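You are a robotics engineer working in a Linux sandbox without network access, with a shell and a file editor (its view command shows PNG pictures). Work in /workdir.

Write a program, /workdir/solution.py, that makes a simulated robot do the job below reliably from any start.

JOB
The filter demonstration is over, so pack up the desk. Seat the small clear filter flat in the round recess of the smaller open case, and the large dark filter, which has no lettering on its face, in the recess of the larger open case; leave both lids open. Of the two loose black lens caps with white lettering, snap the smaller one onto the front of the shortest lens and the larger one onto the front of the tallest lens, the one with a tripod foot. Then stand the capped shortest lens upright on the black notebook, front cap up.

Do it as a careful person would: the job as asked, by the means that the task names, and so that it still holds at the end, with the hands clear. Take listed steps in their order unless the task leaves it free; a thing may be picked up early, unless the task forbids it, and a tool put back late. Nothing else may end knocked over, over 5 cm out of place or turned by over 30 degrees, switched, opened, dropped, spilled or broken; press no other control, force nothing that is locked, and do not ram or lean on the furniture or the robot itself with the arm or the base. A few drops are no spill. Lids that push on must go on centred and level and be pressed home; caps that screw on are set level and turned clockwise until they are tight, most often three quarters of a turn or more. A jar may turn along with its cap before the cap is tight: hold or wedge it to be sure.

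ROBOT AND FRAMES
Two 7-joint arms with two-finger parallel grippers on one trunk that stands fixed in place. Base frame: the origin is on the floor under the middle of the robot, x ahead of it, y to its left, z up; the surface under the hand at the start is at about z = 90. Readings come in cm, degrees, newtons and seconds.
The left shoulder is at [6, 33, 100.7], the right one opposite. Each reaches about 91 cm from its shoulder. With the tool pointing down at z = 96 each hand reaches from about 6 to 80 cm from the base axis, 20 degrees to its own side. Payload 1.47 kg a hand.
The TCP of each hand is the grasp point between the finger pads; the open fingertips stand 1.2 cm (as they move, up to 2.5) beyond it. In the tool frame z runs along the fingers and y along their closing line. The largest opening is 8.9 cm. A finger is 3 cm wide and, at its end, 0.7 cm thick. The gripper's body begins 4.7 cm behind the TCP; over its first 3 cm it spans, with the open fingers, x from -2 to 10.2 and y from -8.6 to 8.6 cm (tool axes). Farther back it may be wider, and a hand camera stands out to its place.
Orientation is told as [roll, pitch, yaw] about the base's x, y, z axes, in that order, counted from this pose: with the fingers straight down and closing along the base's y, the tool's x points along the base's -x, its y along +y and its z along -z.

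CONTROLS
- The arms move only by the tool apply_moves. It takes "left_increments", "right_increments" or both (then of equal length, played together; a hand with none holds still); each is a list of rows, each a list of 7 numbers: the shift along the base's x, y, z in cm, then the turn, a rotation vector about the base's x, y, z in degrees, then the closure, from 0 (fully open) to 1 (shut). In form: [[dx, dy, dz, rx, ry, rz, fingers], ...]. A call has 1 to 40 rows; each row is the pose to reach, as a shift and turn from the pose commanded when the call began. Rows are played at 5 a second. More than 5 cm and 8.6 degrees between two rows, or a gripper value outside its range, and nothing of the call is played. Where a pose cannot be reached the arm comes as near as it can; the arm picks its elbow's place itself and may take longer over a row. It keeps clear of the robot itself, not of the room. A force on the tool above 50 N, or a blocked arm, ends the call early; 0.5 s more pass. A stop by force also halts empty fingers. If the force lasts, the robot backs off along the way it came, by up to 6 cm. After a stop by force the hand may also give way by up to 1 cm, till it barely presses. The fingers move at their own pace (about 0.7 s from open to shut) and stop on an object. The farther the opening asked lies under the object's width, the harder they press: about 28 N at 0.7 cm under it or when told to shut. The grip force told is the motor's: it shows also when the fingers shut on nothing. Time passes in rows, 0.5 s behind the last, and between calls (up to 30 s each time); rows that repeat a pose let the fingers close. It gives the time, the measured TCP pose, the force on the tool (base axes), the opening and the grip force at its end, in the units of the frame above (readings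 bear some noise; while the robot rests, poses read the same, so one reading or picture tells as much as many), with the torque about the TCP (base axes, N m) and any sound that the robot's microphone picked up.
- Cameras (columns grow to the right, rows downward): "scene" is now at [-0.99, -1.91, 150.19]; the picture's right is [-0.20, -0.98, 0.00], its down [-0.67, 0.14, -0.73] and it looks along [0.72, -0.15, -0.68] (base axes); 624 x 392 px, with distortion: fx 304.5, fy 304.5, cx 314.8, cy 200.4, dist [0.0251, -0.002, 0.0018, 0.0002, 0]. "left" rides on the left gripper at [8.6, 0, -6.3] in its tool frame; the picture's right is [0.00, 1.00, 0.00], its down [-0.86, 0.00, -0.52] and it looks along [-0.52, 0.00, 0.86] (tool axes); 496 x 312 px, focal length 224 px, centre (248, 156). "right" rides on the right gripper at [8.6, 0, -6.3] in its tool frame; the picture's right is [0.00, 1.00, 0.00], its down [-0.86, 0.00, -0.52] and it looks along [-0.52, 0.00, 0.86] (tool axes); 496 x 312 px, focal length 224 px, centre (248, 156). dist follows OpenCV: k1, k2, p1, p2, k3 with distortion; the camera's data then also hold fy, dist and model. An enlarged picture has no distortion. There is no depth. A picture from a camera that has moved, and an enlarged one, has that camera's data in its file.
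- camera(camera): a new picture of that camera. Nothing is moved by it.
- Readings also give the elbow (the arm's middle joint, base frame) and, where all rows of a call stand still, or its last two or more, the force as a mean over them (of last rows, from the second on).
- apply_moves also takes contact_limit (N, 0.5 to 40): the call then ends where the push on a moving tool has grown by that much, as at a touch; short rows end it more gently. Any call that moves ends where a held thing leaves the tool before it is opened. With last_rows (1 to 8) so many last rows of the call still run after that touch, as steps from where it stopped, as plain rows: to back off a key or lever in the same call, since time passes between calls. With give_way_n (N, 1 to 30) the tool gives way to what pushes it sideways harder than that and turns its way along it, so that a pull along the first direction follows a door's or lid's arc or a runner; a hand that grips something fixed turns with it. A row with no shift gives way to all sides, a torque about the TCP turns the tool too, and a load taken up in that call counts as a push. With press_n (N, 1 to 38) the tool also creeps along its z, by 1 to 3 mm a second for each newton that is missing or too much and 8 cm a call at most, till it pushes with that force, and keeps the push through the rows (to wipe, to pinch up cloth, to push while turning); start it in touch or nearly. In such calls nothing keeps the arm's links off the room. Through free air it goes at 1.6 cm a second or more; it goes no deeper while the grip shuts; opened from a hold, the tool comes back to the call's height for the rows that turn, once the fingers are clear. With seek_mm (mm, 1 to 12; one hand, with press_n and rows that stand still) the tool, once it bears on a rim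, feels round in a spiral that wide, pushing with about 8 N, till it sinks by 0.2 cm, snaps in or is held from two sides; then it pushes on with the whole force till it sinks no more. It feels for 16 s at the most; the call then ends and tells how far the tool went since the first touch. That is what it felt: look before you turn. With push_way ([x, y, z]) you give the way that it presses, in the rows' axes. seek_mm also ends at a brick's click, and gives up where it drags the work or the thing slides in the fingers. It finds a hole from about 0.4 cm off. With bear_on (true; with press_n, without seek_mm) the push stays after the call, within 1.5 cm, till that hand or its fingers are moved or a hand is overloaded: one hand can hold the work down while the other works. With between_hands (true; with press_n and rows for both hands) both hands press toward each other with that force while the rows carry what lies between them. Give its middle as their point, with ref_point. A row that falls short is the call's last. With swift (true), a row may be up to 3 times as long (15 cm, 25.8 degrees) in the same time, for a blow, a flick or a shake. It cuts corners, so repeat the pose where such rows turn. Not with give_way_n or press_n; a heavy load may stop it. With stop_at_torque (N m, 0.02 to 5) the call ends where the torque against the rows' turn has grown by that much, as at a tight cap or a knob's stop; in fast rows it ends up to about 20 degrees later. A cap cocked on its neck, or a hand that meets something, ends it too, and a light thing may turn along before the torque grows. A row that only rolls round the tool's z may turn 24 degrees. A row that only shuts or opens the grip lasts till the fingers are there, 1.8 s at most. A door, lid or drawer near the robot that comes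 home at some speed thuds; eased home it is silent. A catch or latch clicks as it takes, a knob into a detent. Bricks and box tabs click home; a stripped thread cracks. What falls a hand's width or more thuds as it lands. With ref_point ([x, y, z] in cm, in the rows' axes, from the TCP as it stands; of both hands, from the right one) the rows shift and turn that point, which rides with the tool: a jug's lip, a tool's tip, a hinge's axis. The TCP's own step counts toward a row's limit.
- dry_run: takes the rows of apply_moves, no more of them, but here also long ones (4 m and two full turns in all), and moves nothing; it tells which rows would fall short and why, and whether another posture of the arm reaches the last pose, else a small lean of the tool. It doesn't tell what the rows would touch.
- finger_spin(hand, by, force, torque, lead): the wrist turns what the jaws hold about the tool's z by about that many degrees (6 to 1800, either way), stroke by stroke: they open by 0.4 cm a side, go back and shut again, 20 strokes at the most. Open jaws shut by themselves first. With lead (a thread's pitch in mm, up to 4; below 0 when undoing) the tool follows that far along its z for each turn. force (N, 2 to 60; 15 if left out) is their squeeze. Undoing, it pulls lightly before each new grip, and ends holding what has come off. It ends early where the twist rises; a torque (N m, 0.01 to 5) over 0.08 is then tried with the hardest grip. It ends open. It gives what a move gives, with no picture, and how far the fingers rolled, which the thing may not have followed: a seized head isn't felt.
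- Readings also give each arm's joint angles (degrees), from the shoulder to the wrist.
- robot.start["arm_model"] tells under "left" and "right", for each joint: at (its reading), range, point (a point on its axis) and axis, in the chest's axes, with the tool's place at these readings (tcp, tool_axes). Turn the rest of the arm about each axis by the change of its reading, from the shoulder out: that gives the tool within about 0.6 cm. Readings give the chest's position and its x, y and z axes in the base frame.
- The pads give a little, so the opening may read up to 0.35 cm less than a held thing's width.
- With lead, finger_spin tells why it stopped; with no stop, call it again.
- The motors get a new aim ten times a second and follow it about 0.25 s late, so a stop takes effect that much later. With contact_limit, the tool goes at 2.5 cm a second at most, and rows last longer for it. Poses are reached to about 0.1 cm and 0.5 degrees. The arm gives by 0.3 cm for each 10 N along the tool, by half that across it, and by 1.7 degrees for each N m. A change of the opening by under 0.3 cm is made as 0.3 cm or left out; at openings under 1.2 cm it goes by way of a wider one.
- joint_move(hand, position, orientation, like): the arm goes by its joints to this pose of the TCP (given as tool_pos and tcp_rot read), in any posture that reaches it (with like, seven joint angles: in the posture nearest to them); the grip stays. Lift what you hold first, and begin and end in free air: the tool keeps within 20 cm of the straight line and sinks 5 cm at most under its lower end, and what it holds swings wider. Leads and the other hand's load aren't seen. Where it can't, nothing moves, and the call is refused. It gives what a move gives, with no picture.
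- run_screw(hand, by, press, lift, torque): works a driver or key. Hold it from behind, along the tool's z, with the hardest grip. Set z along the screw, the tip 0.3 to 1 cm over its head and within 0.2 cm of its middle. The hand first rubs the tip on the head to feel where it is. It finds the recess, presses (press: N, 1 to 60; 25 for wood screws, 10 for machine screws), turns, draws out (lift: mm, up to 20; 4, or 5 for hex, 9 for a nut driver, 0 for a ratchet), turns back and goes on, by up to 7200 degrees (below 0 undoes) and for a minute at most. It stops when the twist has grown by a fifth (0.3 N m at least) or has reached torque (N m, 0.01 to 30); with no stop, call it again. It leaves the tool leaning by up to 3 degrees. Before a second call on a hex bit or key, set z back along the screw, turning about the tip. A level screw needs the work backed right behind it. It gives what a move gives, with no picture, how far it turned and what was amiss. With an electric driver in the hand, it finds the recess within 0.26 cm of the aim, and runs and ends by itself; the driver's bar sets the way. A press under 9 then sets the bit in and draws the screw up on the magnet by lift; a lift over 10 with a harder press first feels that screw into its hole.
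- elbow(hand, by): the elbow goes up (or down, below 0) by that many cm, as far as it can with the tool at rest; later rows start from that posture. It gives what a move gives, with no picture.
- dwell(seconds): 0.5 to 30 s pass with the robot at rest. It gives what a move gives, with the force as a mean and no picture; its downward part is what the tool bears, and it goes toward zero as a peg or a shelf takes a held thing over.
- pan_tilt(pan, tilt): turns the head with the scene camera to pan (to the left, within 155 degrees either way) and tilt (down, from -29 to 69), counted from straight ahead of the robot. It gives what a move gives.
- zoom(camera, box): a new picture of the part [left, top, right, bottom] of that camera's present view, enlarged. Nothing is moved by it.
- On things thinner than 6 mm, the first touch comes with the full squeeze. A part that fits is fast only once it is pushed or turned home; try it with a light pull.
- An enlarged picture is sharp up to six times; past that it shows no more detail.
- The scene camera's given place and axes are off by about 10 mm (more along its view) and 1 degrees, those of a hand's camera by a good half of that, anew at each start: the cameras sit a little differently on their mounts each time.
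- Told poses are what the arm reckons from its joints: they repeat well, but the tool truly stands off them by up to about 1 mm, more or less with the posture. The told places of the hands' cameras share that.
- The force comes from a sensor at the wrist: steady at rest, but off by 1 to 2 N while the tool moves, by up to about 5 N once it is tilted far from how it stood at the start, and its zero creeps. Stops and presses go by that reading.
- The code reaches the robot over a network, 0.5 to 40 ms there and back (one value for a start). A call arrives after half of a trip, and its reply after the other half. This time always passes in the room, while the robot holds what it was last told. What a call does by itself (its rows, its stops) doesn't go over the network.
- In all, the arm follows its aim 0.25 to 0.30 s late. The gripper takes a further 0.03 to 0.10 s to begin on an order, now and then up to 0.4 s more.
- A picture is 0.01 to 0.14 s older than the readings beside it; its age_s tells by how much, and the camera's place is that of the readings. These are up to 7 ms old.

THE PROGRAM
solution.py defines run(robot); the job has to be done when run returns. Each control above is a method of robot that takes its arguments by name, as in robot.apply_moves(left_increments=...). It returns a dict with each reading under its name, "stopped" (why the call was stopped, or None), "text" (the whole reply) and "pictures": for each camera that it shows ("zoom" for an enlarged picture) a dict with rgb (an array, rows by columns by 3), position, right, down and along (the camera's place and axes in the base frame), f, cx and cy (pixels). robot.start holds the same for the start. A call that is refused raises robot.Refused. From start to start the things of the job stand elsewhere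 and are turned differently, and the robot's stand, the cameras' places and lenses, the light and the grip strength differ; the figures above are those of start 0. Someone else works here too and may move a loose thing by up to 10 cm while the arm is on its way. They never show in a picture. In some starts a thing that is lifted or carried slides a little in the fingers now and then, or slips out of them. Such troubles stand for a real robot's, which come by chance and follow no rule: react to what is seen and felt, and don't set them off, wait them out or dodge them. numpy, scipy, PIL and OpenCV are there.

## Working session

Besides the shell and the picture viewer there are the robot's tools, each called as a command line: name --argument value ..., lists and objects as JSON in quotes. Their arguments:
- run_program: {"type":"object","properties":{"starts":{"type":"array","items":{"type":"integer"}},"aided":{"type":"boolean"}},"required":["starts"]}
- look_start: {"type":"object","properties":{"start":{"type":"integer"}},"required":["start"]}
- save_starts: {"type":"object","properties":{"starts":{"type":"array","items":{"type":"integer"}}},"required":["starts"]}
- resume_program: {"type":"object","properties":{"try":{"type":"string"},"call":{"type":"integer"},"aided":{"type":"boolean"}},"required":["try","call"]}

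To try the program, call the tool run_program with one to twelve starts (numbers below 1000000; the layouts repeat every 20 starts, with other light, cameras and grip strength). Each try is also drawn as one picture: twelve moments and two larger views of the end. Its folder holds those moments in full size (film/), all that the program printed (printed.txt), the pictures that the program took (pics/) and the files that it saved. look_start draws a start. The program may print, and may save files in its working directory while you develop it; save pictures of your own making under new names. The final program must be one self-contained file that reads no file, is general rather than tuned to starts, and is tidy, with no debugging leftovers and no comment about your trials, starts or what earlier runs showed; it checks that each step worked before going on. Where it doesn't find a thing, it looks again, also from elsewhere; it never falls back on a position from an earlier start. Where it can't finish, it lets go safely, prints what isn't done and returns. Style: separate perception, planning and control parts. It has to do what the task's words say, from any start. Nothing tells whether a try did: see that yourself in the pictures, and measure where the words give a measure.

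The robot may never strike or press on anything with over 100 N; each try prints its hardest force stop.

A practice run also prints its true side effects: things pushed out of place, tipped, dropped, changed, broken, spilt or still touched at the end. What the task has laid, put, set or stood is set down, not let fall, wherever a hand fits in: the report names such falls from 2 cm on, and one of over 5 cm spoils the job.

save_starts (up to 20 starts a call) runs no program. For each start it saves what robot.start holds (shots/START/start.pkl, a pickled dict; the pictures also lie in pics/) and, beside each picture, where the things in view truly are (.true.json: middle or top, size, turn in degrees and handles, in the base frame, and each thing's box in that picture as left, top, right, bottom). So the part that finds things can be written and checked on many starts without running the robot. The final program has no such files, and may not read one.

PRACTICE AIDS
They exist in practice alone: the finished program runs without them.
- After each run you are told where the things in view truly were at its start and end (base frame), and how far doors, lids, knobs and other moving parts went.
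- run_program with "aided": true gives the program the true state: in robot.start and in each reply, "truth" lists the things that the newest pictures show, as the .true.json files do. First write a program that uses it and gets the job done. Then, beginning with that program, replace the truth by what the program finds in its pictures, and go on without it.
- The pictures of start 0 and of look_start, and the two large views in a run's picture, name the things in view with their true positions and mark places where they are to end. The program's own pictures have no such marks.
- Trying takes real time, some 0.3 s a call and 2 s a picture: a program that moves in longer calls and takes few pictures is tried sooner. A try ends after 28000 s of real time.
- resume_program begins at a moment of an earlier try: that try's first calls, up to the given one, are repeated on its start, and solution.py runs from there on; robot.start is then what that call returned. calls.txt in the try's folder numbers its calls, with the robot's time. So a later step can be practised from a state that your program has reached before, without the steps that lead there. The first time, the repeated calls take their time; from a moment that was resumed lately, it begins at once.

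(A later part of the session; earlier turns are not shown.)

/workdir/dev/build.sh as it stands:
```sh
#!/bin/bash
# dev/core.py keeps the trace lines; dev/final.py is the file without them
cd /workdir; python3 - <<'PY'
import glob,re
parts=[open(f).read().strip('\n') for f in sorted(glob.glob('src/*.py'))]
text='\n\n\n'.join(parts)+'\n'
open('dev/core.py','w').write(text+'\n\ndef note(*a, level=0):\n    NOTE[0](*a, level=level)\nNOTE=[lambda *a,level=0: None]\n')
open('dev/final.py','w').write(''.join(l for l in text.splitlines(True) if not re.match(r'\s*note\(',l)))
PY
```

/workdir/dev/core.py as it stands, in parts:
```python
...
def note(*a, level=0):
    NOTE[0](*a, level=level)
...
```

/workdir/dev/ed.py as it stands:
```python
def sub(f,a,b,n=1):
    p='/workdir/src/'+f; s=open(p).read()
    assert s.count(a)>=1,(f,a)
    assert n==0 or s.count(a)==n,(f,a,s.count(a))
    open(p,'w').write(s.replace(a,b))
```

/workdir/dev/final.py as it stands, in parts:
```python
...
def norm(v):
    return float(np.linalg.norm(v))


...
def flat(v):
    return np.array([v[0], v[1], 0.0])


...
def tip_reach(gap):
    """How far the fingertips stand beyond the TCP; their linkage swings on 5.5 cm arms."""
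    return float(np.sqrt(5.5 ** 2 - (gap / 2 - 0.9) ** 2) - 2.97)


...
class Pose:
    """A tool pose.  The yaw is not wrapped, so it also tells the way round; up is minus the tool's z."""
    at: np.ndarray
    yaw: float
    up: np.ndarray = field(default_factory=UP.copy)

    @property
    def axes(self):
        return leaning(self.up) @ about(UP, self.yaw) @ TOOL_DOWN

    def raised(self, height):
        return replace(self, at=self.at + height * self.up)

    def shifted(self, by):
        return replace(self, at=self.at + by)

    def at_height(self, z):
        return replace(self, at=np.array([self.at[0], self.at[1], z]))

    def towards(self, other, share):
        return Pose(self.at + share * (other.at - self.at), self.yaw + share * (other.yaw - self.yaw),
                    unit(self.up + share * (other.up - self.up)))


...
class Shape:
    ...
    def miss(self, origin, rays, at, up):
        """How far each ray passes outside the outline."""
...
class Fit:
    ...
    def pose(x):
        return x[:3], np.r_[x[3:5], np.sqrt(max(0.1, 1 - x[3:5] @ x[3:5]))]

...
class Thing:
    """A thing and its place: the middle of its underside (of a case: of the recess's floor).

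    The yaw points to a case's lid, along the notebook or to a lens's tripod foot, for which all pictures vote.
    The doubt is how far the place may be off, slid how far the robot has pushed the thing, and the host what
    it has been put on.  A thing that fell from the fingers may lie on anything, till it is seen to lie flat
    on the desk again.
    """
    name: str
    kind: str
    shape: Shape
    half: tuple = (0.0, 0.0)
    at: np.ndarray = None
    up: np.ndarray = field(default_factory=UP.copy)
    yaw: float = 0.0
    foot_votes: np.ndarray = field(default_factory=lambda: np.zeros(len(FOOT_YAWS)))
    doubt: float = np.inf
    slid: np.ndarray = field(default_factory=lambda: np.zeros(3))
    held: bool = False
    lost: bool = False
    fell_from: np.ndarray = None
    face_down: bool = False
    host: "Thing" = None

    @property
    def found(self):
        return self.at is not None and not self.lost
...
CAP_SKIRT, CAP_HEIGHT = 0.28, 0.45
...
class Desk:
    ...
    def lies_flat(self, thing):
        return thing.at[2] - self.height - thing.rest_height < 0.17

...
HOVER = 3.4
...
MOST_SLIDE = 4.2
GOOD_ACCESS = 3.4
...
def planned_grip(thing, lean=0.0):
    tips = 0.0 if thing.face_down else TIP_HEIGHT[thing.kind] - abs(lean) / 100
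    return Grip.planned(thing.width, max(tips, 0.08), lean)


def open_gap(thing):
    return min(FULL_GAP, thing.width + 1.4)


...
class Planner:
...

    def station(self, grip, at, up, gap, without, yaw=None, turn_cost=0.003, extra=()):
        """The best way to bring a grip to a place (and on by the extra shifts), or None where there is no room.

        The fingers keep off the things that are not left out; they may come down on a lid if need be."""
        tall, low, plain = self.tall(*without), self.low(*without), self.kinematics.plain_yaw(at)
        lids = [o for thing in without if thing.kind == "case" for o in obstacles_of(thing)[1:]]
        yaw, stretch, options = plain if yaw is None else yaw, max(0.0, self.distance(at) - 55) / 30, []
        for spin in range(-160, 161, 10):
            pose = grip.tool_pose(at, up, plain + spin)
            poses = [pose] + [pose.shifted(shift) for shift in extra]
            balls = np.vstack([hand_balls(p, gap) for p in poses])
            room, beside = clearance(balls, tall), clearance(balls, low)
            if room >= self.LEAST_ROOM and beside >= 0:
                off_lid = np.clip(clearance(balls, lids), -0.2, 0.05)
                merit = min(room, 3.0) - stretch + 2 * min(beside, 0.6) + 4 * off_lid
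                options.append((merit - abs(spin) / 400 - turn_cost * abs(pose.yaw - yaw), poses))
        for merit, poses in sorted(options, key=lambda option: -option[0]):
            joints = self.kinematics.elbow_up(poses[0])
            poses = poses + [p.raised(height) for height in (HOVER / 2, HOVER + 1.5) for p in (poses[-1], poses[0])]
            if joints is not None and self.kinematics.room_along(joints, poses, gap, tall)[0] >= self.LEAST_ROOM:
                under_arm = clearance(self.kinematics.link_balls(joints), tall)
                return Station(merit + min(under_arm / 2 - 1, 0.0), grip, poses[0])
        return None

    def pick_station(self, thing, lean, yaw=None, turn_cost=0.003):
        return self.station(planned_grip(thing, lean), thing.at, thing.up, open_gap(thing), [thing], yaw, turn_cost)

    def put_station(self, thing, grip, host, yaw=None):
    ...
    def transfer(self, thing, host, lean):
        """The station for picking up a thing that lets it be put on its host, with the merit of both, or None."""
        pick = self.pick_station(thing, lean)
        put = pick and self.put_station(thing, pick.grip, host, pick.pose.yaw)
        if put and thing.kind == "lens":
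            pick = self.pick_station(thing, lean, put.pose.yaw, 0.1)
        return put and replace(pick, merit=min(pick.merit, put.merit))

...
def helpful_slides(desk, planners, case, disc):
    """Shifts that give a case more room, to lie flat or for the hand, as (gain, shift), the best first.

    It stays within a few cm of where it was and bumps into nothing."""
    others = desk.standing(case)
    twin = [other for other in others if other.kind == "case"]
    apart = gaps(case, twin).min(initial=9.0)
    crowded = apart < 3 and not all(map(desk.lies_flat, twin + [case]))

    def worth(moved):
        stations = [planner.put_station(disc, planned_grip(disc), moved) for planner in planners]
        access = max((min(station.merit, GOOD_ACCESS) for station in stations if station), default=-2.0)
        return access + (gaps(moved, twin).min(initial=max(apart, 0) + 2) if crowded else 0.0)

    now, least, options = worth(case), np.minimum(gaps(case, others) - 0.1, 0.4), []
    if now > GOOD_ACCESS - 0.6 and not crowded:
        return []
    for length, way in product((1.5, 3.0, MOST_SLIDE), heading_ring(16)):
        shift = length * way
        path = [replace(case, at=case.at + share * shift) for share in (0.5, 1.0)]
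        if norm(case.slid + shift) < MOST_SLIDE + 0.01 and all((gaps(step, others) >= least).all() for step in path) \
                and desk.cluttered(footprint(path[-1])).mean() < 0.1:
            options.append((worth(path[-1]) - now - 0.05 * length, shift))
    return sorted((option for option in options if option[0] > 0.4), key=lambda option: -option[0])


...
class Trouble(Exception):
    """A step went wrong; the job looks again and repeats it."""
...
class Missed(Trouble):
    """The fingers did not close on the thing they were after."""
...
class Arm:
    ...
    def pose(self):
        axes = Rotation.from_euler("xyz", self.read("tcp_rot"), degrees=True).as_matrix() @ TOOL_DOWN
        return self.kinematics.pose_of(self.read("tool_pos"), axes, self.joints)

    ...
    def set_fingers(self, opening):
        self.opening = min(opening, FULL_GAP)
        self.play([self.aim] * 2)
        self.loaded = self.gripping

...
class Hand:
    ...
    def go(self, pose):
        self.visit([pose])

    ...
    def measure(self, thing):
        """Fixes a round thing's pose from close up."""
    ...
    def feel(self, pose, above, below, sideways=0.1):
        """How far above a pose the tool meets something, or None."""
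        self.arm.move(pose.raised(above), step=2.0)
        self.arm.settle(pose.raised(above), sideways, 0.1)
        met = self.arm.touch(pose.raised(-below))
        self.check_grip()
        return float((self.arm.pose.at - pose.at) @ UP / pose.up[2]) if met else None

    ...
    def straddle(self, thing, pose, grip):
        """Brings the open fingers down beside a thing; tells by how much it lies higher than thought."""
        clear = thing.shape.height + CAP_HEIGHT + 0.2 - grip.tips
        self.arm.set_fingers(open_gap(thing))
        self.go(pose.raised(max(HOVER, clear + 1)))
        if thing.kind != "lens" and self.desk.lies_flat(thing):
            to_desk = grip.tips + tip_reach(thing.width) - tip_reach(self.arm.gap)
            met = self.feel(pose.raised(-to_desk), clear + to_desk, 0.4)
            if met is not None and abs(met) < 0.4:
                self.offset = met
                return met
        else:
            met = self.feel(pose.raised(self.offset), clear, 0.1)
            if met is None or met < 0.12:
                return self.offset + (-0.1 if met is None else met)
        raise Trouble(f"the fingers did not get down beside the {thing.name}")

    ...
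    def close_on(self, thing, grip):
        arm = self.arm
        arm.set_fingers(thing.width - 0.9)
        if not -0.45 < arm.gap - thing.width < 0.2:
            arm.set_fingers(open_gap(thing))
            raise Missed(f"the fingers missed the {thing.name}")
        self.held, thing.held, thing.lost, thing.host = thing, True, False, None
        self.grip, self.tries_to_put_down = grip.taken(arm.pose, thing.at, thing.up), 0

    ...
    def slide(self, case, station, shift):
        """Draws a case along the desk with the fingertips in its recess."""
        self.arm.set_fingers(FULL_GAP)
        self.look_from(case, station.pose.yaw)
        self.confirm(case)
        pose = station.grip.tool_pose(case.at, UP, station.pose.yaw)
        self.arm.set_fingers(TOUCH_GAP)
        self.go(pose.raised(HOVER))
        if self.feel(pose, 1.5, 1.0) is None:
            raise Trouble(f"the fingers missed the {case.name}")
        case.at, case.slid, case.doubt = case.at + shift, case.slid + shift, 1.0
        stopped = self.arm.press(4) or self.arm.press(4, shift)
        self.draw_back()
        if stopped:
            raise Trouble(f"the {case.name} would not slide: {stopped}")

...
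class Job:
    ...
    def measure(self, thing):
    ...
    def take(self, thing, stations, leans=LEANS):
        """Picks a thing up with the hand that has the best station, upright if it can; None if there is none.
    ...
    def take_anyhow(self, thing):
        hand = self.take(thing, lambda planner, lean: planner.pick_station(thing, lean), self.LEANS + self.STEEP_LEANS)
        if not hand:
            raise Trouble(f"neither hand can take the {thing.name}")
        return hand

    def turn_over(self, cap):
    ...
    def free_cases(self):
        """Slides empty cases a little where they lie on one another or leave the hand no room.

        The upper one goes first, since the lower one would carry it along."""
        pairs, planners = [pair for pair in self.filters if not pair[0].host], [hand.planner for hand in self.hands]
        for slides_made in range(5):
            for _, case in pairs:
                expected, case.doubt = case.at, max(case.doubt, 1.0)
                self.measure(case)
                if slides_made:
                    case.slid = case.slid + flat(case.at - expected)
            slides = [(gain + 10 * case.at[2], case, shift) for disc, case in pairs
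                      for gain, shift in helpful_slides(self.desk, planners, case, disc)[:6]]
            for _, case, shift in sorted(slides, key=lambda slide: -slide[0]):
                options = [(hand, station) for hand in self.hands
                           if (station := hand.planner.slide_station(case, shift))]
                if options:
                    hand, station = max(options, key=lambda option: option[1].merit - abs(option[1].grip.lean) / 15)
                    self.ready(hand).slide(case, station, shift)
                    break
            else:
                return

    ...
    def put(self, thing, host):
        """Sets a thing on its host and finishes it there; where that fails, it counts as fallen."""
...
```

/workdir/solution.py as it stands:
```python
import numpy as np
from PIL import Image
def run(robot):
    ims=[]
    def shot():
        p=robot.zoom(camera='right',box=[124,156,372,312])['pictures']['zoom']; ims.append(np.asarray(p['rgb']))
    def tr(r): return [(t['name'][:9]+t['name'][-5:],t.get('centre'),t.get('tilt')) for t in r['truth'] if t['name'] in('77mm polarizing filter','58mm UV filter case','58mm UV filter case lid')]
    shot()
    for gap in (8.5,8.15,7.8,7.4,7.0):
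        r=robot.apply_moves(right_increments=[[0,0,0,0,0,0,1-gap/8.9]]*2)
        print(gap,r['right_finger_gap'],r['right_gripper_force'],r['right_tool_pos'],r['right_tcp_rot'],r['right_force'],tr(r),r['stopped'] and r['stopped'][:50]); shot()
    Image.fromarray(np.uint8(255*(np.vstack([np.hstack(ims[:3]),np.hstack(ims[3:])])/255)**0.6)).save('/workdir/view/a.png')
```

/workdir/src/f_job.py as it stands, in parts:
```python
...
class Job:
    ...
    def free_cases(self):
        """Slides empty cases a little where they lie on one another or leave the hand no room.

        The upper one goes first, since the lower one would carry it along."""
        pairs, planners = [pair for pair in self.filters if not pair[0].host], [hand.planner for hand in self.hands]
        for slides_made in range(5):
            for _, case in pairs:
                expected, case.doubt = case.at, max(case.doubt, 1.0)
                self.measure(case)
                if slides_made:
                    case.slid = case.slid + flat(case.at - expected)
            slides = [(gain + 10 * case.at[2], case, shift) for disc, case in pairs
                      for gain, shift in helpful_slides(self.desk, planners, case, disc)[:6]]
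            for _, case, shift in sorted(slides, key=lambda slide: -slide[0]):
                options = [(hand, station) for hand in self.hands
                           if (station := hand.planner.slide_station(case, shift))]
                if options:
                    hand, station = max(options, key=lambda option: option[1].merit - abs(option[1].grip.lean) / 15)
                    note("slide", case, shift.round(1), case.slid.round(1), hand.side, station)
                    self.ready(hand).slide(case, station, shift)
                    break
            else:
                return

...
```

View /workdir/view/a.png

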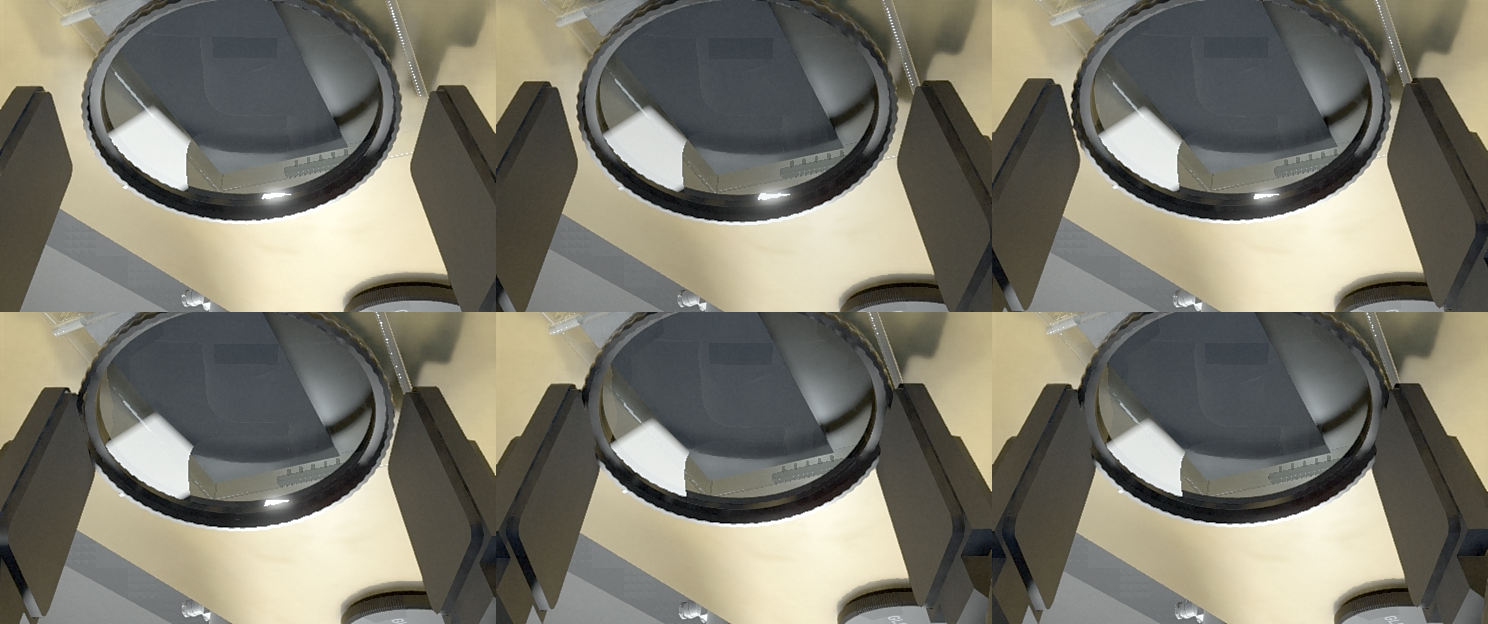

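```bash
cd /workdir/dev; grep -n 'slid\b' ../src/*.py | cut -c1-170; PYTHONPATH=. python3 - <<'E'
from ed import sub
sub('b2_things.py','''    The doubt is how far the place may be off, slid how far the robot has pushed the thing, and the host what
    it has been put on.  A thing that fell from the fingers may lie on anything, till it is seen to lie flat
    on the desk again.
''','''    The doubt is how far the place may be off, home where a case stood before the robot pushed it, and the host
    what the thing has been put on.  A thing that fell from the fingers may lie on anything, till it is seen to lie
    flat on the desk again.
''')
sub('b2_things.py','''    slid: np.ndarray = field(default_factory=lambda: np.zeros(3))
''','''    home: np.ndarray = None
    misses: int = 0
''')
sub('b2_things.py','''    @property
    def rest_height(self):''','''    @property
    def strayed(self):
        return norm(flat(self.at - self.home))

    @property
    def rest_height(self):''')
sub('c_plan.py','''    It stays within a few cm of where it was and bumps into nothing."""''','''    It stays within a few cm of its home, or goes back there, and bumps into nothing."""''')
sub('c_plan.py','''        access = max((min(station.merit, GOOD_ACCESS) for station in stations if station), default=-2.0)
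''','''        access = max((min(station.merit, GOOD_ACCESS) for station in stations if station), default=-2.0)
        access -= 3.0 * (moved.strayed > MOST_SLIDE + 0.4)
''')
sub('c_plan.py','''norm(case.slid + shift) < MOST_SLIDE + 0.01''','''path[-1].strayed < MOST_SLIDE + 0.01''')
sub('e_hand.py','''case.at, case.slid, case.doubt = case.at + shift, case.slid + shift, 1.0''','''case.at, case.doubt = case.at + shift, 1.0''')
sub('f_job.py','''        for slides_made in range(5):
            for _, case in pairs:
                expected, case.doubt = case.at, max(case.doubt, 1.0)
                self.measure(case)
                if slides_made:
                    case.slid = case.slid + flat(case.at - expected)
''','''        for _ in range(5):
            for _, case in pairs:
                case.doubt = max(case.doubt, 1.0)
                self.measure(case)
                if case.home is None or case.strayed > MOST_SLIDE + 2:
                    case.home = case.at
''')
sub('f_job.py','''case.slid.round(1)''','''case.strayed''')
# grips
sub('e_hand.py','''        """Brings the open fingers down beside a thing; tells by how much it lies higher than thought."""
        clear = thing.shape.height + CAP_HEIGHT + 0.2 - grip.tips
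        self.arm.set_fingers(open_gap(thing))
        self.go(pose.raised(max(HOVER, clear + 1)))
        if thing.kind != "lens" and self.desk.lies_flat(thing):
            to_desk = grip.tips + tip_reach(thing.width) - tip_reach(self.arm.gap)
''','''        """Brings the open fingers down beside a thing; tells by how much it lies higher than thought.

        The fingertips reach farther as they close.  Where they cannot feel the desk, they go deeper after a miss."""
        clear = thing.shape.height + CAP_HEIGHT + 0.2 - grip.tips
        self.arm.set_fingers(open_gap(thing))
        self.go(pose.raised(max(HOVER, clear + 1)))
        farther = tip_reach(thing.width) - tip_reach(self.arm.gap)
        if thing.kind != "lens" and self.desk.lies_flat(thing):
            to_desk = grip.tips + farther
''')
sub('e_hand.py','''            met = self.feel(pose.raised(self.offset), clear, 0.1)
            if met is None or met < 0.12:
                return self.offset + (-0.1 if met is None else met)
''','''            deeper = 0.1 + 0.2 * min(thing.misses, 3)
            met = self.feel(pose.raised(self.offset), clear, deeper + farther)
            note("beside", met, farther, deeper, level=1)
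            if met is None or met < 0.12:
                return self.offset + (-deeper if met is None else float(np.clip(met + farther, -deeper, 0.12)))
''')
sub('e_hand.py','''            arm.set_fingers(open_gap(thing))
            raise Missed(''','''            thing.misses += 1
            arm.set_fingers(open_gap(thing))
            raise Missed(''')
sub('e_hand.py','''self.held, thing.held, thing.lost, thing.host = thing, True, False, None''','''self.held, thing.held, thing.lost, thing.host, thing.misses = thing, True, False, None, 0''')
sub('c_plan.py','''    def station(self, grip, at, up, gap, without, yaw=None, turn_cost=0.003, extra=()):''','''    def station(self, grip, at, up, gap, without, yaw=None, turn_cost=0.003, extra=(), graze=0.0):''')
sub('c_plan.py','''        The fingers keep off the things that are not left out; they may come down on a lid if need be."""''','''        The fingers keep off the things that are not left out, but for grazing flat ones by so much; they may come
        down on a lid if need be.  On a tilted thing they best close along a level line."""''')
sub('c_plan.py','''            if room >= self.LEAST_ROOM and beside >= 0:''','''            if room >= self.LEAST_ROOM and beside >= -graze:''')
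sub('c_plan.py','''merit = min(room, 3.0) - stretch + 2 * min(beside, 0.6) + 4 * off_lid''','''merit = min(room, 3.0) - stretch + 2 * min(beside, 0.6) + 4 * off_lid - 6 * abs(pose.axes[2, 1])''')
sub('c_plan.py','''    def pick_station(self, thing, lean, yaw=None, turn_cost=0.003):
        return self.station(planned_grip(thing, lean), thing.at, thing.up, open_gap(thing), [thing], yaw, turn_cost)
''','''    def pick_station(self, thing, lean, **options):
        return self.station(planned_grip(thing, lean), thing.at, thing.up, open_gap(thing), [thing], **options)
''')
sub('c_plan.py','''self.pick_station(thing, lean, put.pose.yaw, 0.1)''','''self.pick_station(thing, lean, yaw=put.pose.yaw, turn_cost=0.1)''')
sub('f_job.py','''        hand = self.take(thing, lambda planner, lean: planner.pick_station(thing, lean), self.LEANS + self.STEEP_LEANS)
        if not hand:
            raise Trouble(f"neither hand can take the {thing.name}")
        return hand
''','''        for graze in (0.0, 0.7):
            if hand := self.take(thing, lambda planner, lean: planner.pick_station(thing, lean, graze=graze),
                                 self.LEANS + self.STEEP_LEANS):
                return hand
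        raise Trouble(f"neither hand can take the {thing.name}")
''')
E
cd ..; bash dev/build.sh; python3 dev/lint.py dev/final.py; awk 'length>120' dev/final.py; cp dev/runner.py solution.py; grep -n 'pick_station(' src/*.py | cut -c1-150
```

```text
../src/b2_things.py:10:    The doubt is how far the place may be off, slid how far the robot has pushed the thing, and the host what
../src/b2_things.py:23:    slid: np.ndarray = field(default_factory=lambda: np.zeros(3))
../src/c_plan.py:470:        if norm(case.slid + shift) < MOST_SLIDE + 0.01 and all((gaps(step, others) >= least).all() for step in path) \
../src/e_hand.py:501:        case.at, case.slid, case.doubt = case.at + shift, case.slid + shift, 1.0
../src/f_job.py:170:                    case.slid = case.slid + flat(case.at - expected)
../src/f_job.py:178:                    note("slide", case, shift.round(1), case.slid.round(1), hand.side, station)
unused def run 2333
undefined set()
src/c_plan.py:312:    def pick_station(self, thing, lean, **options):
src/c_plan.py:326:        pick = self.pick_station(thing, lean)
src/c_plan.py:329:            pick = self.pick_station(thing, lean, yaw=put.pose.yaw, turn_cost=0.1)
src/f_job.py:126:            if hand := self.take(thing, lambda planner, lean: planner.pick_station(thing, lean, graze=graze),
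```

```bash
cd /workdir; bash dev/build.sh; python3 dev/lint.py dev/final.py; wc -l dev/final.py; cat solution.py | head -40
```

```text
unused def run 2333
undefined set()
2334 dev/final.py
import sys; sys.path.insert(0,'/workdir/dev')
from trace_run import traced
def run(robot): traced(robot)
```

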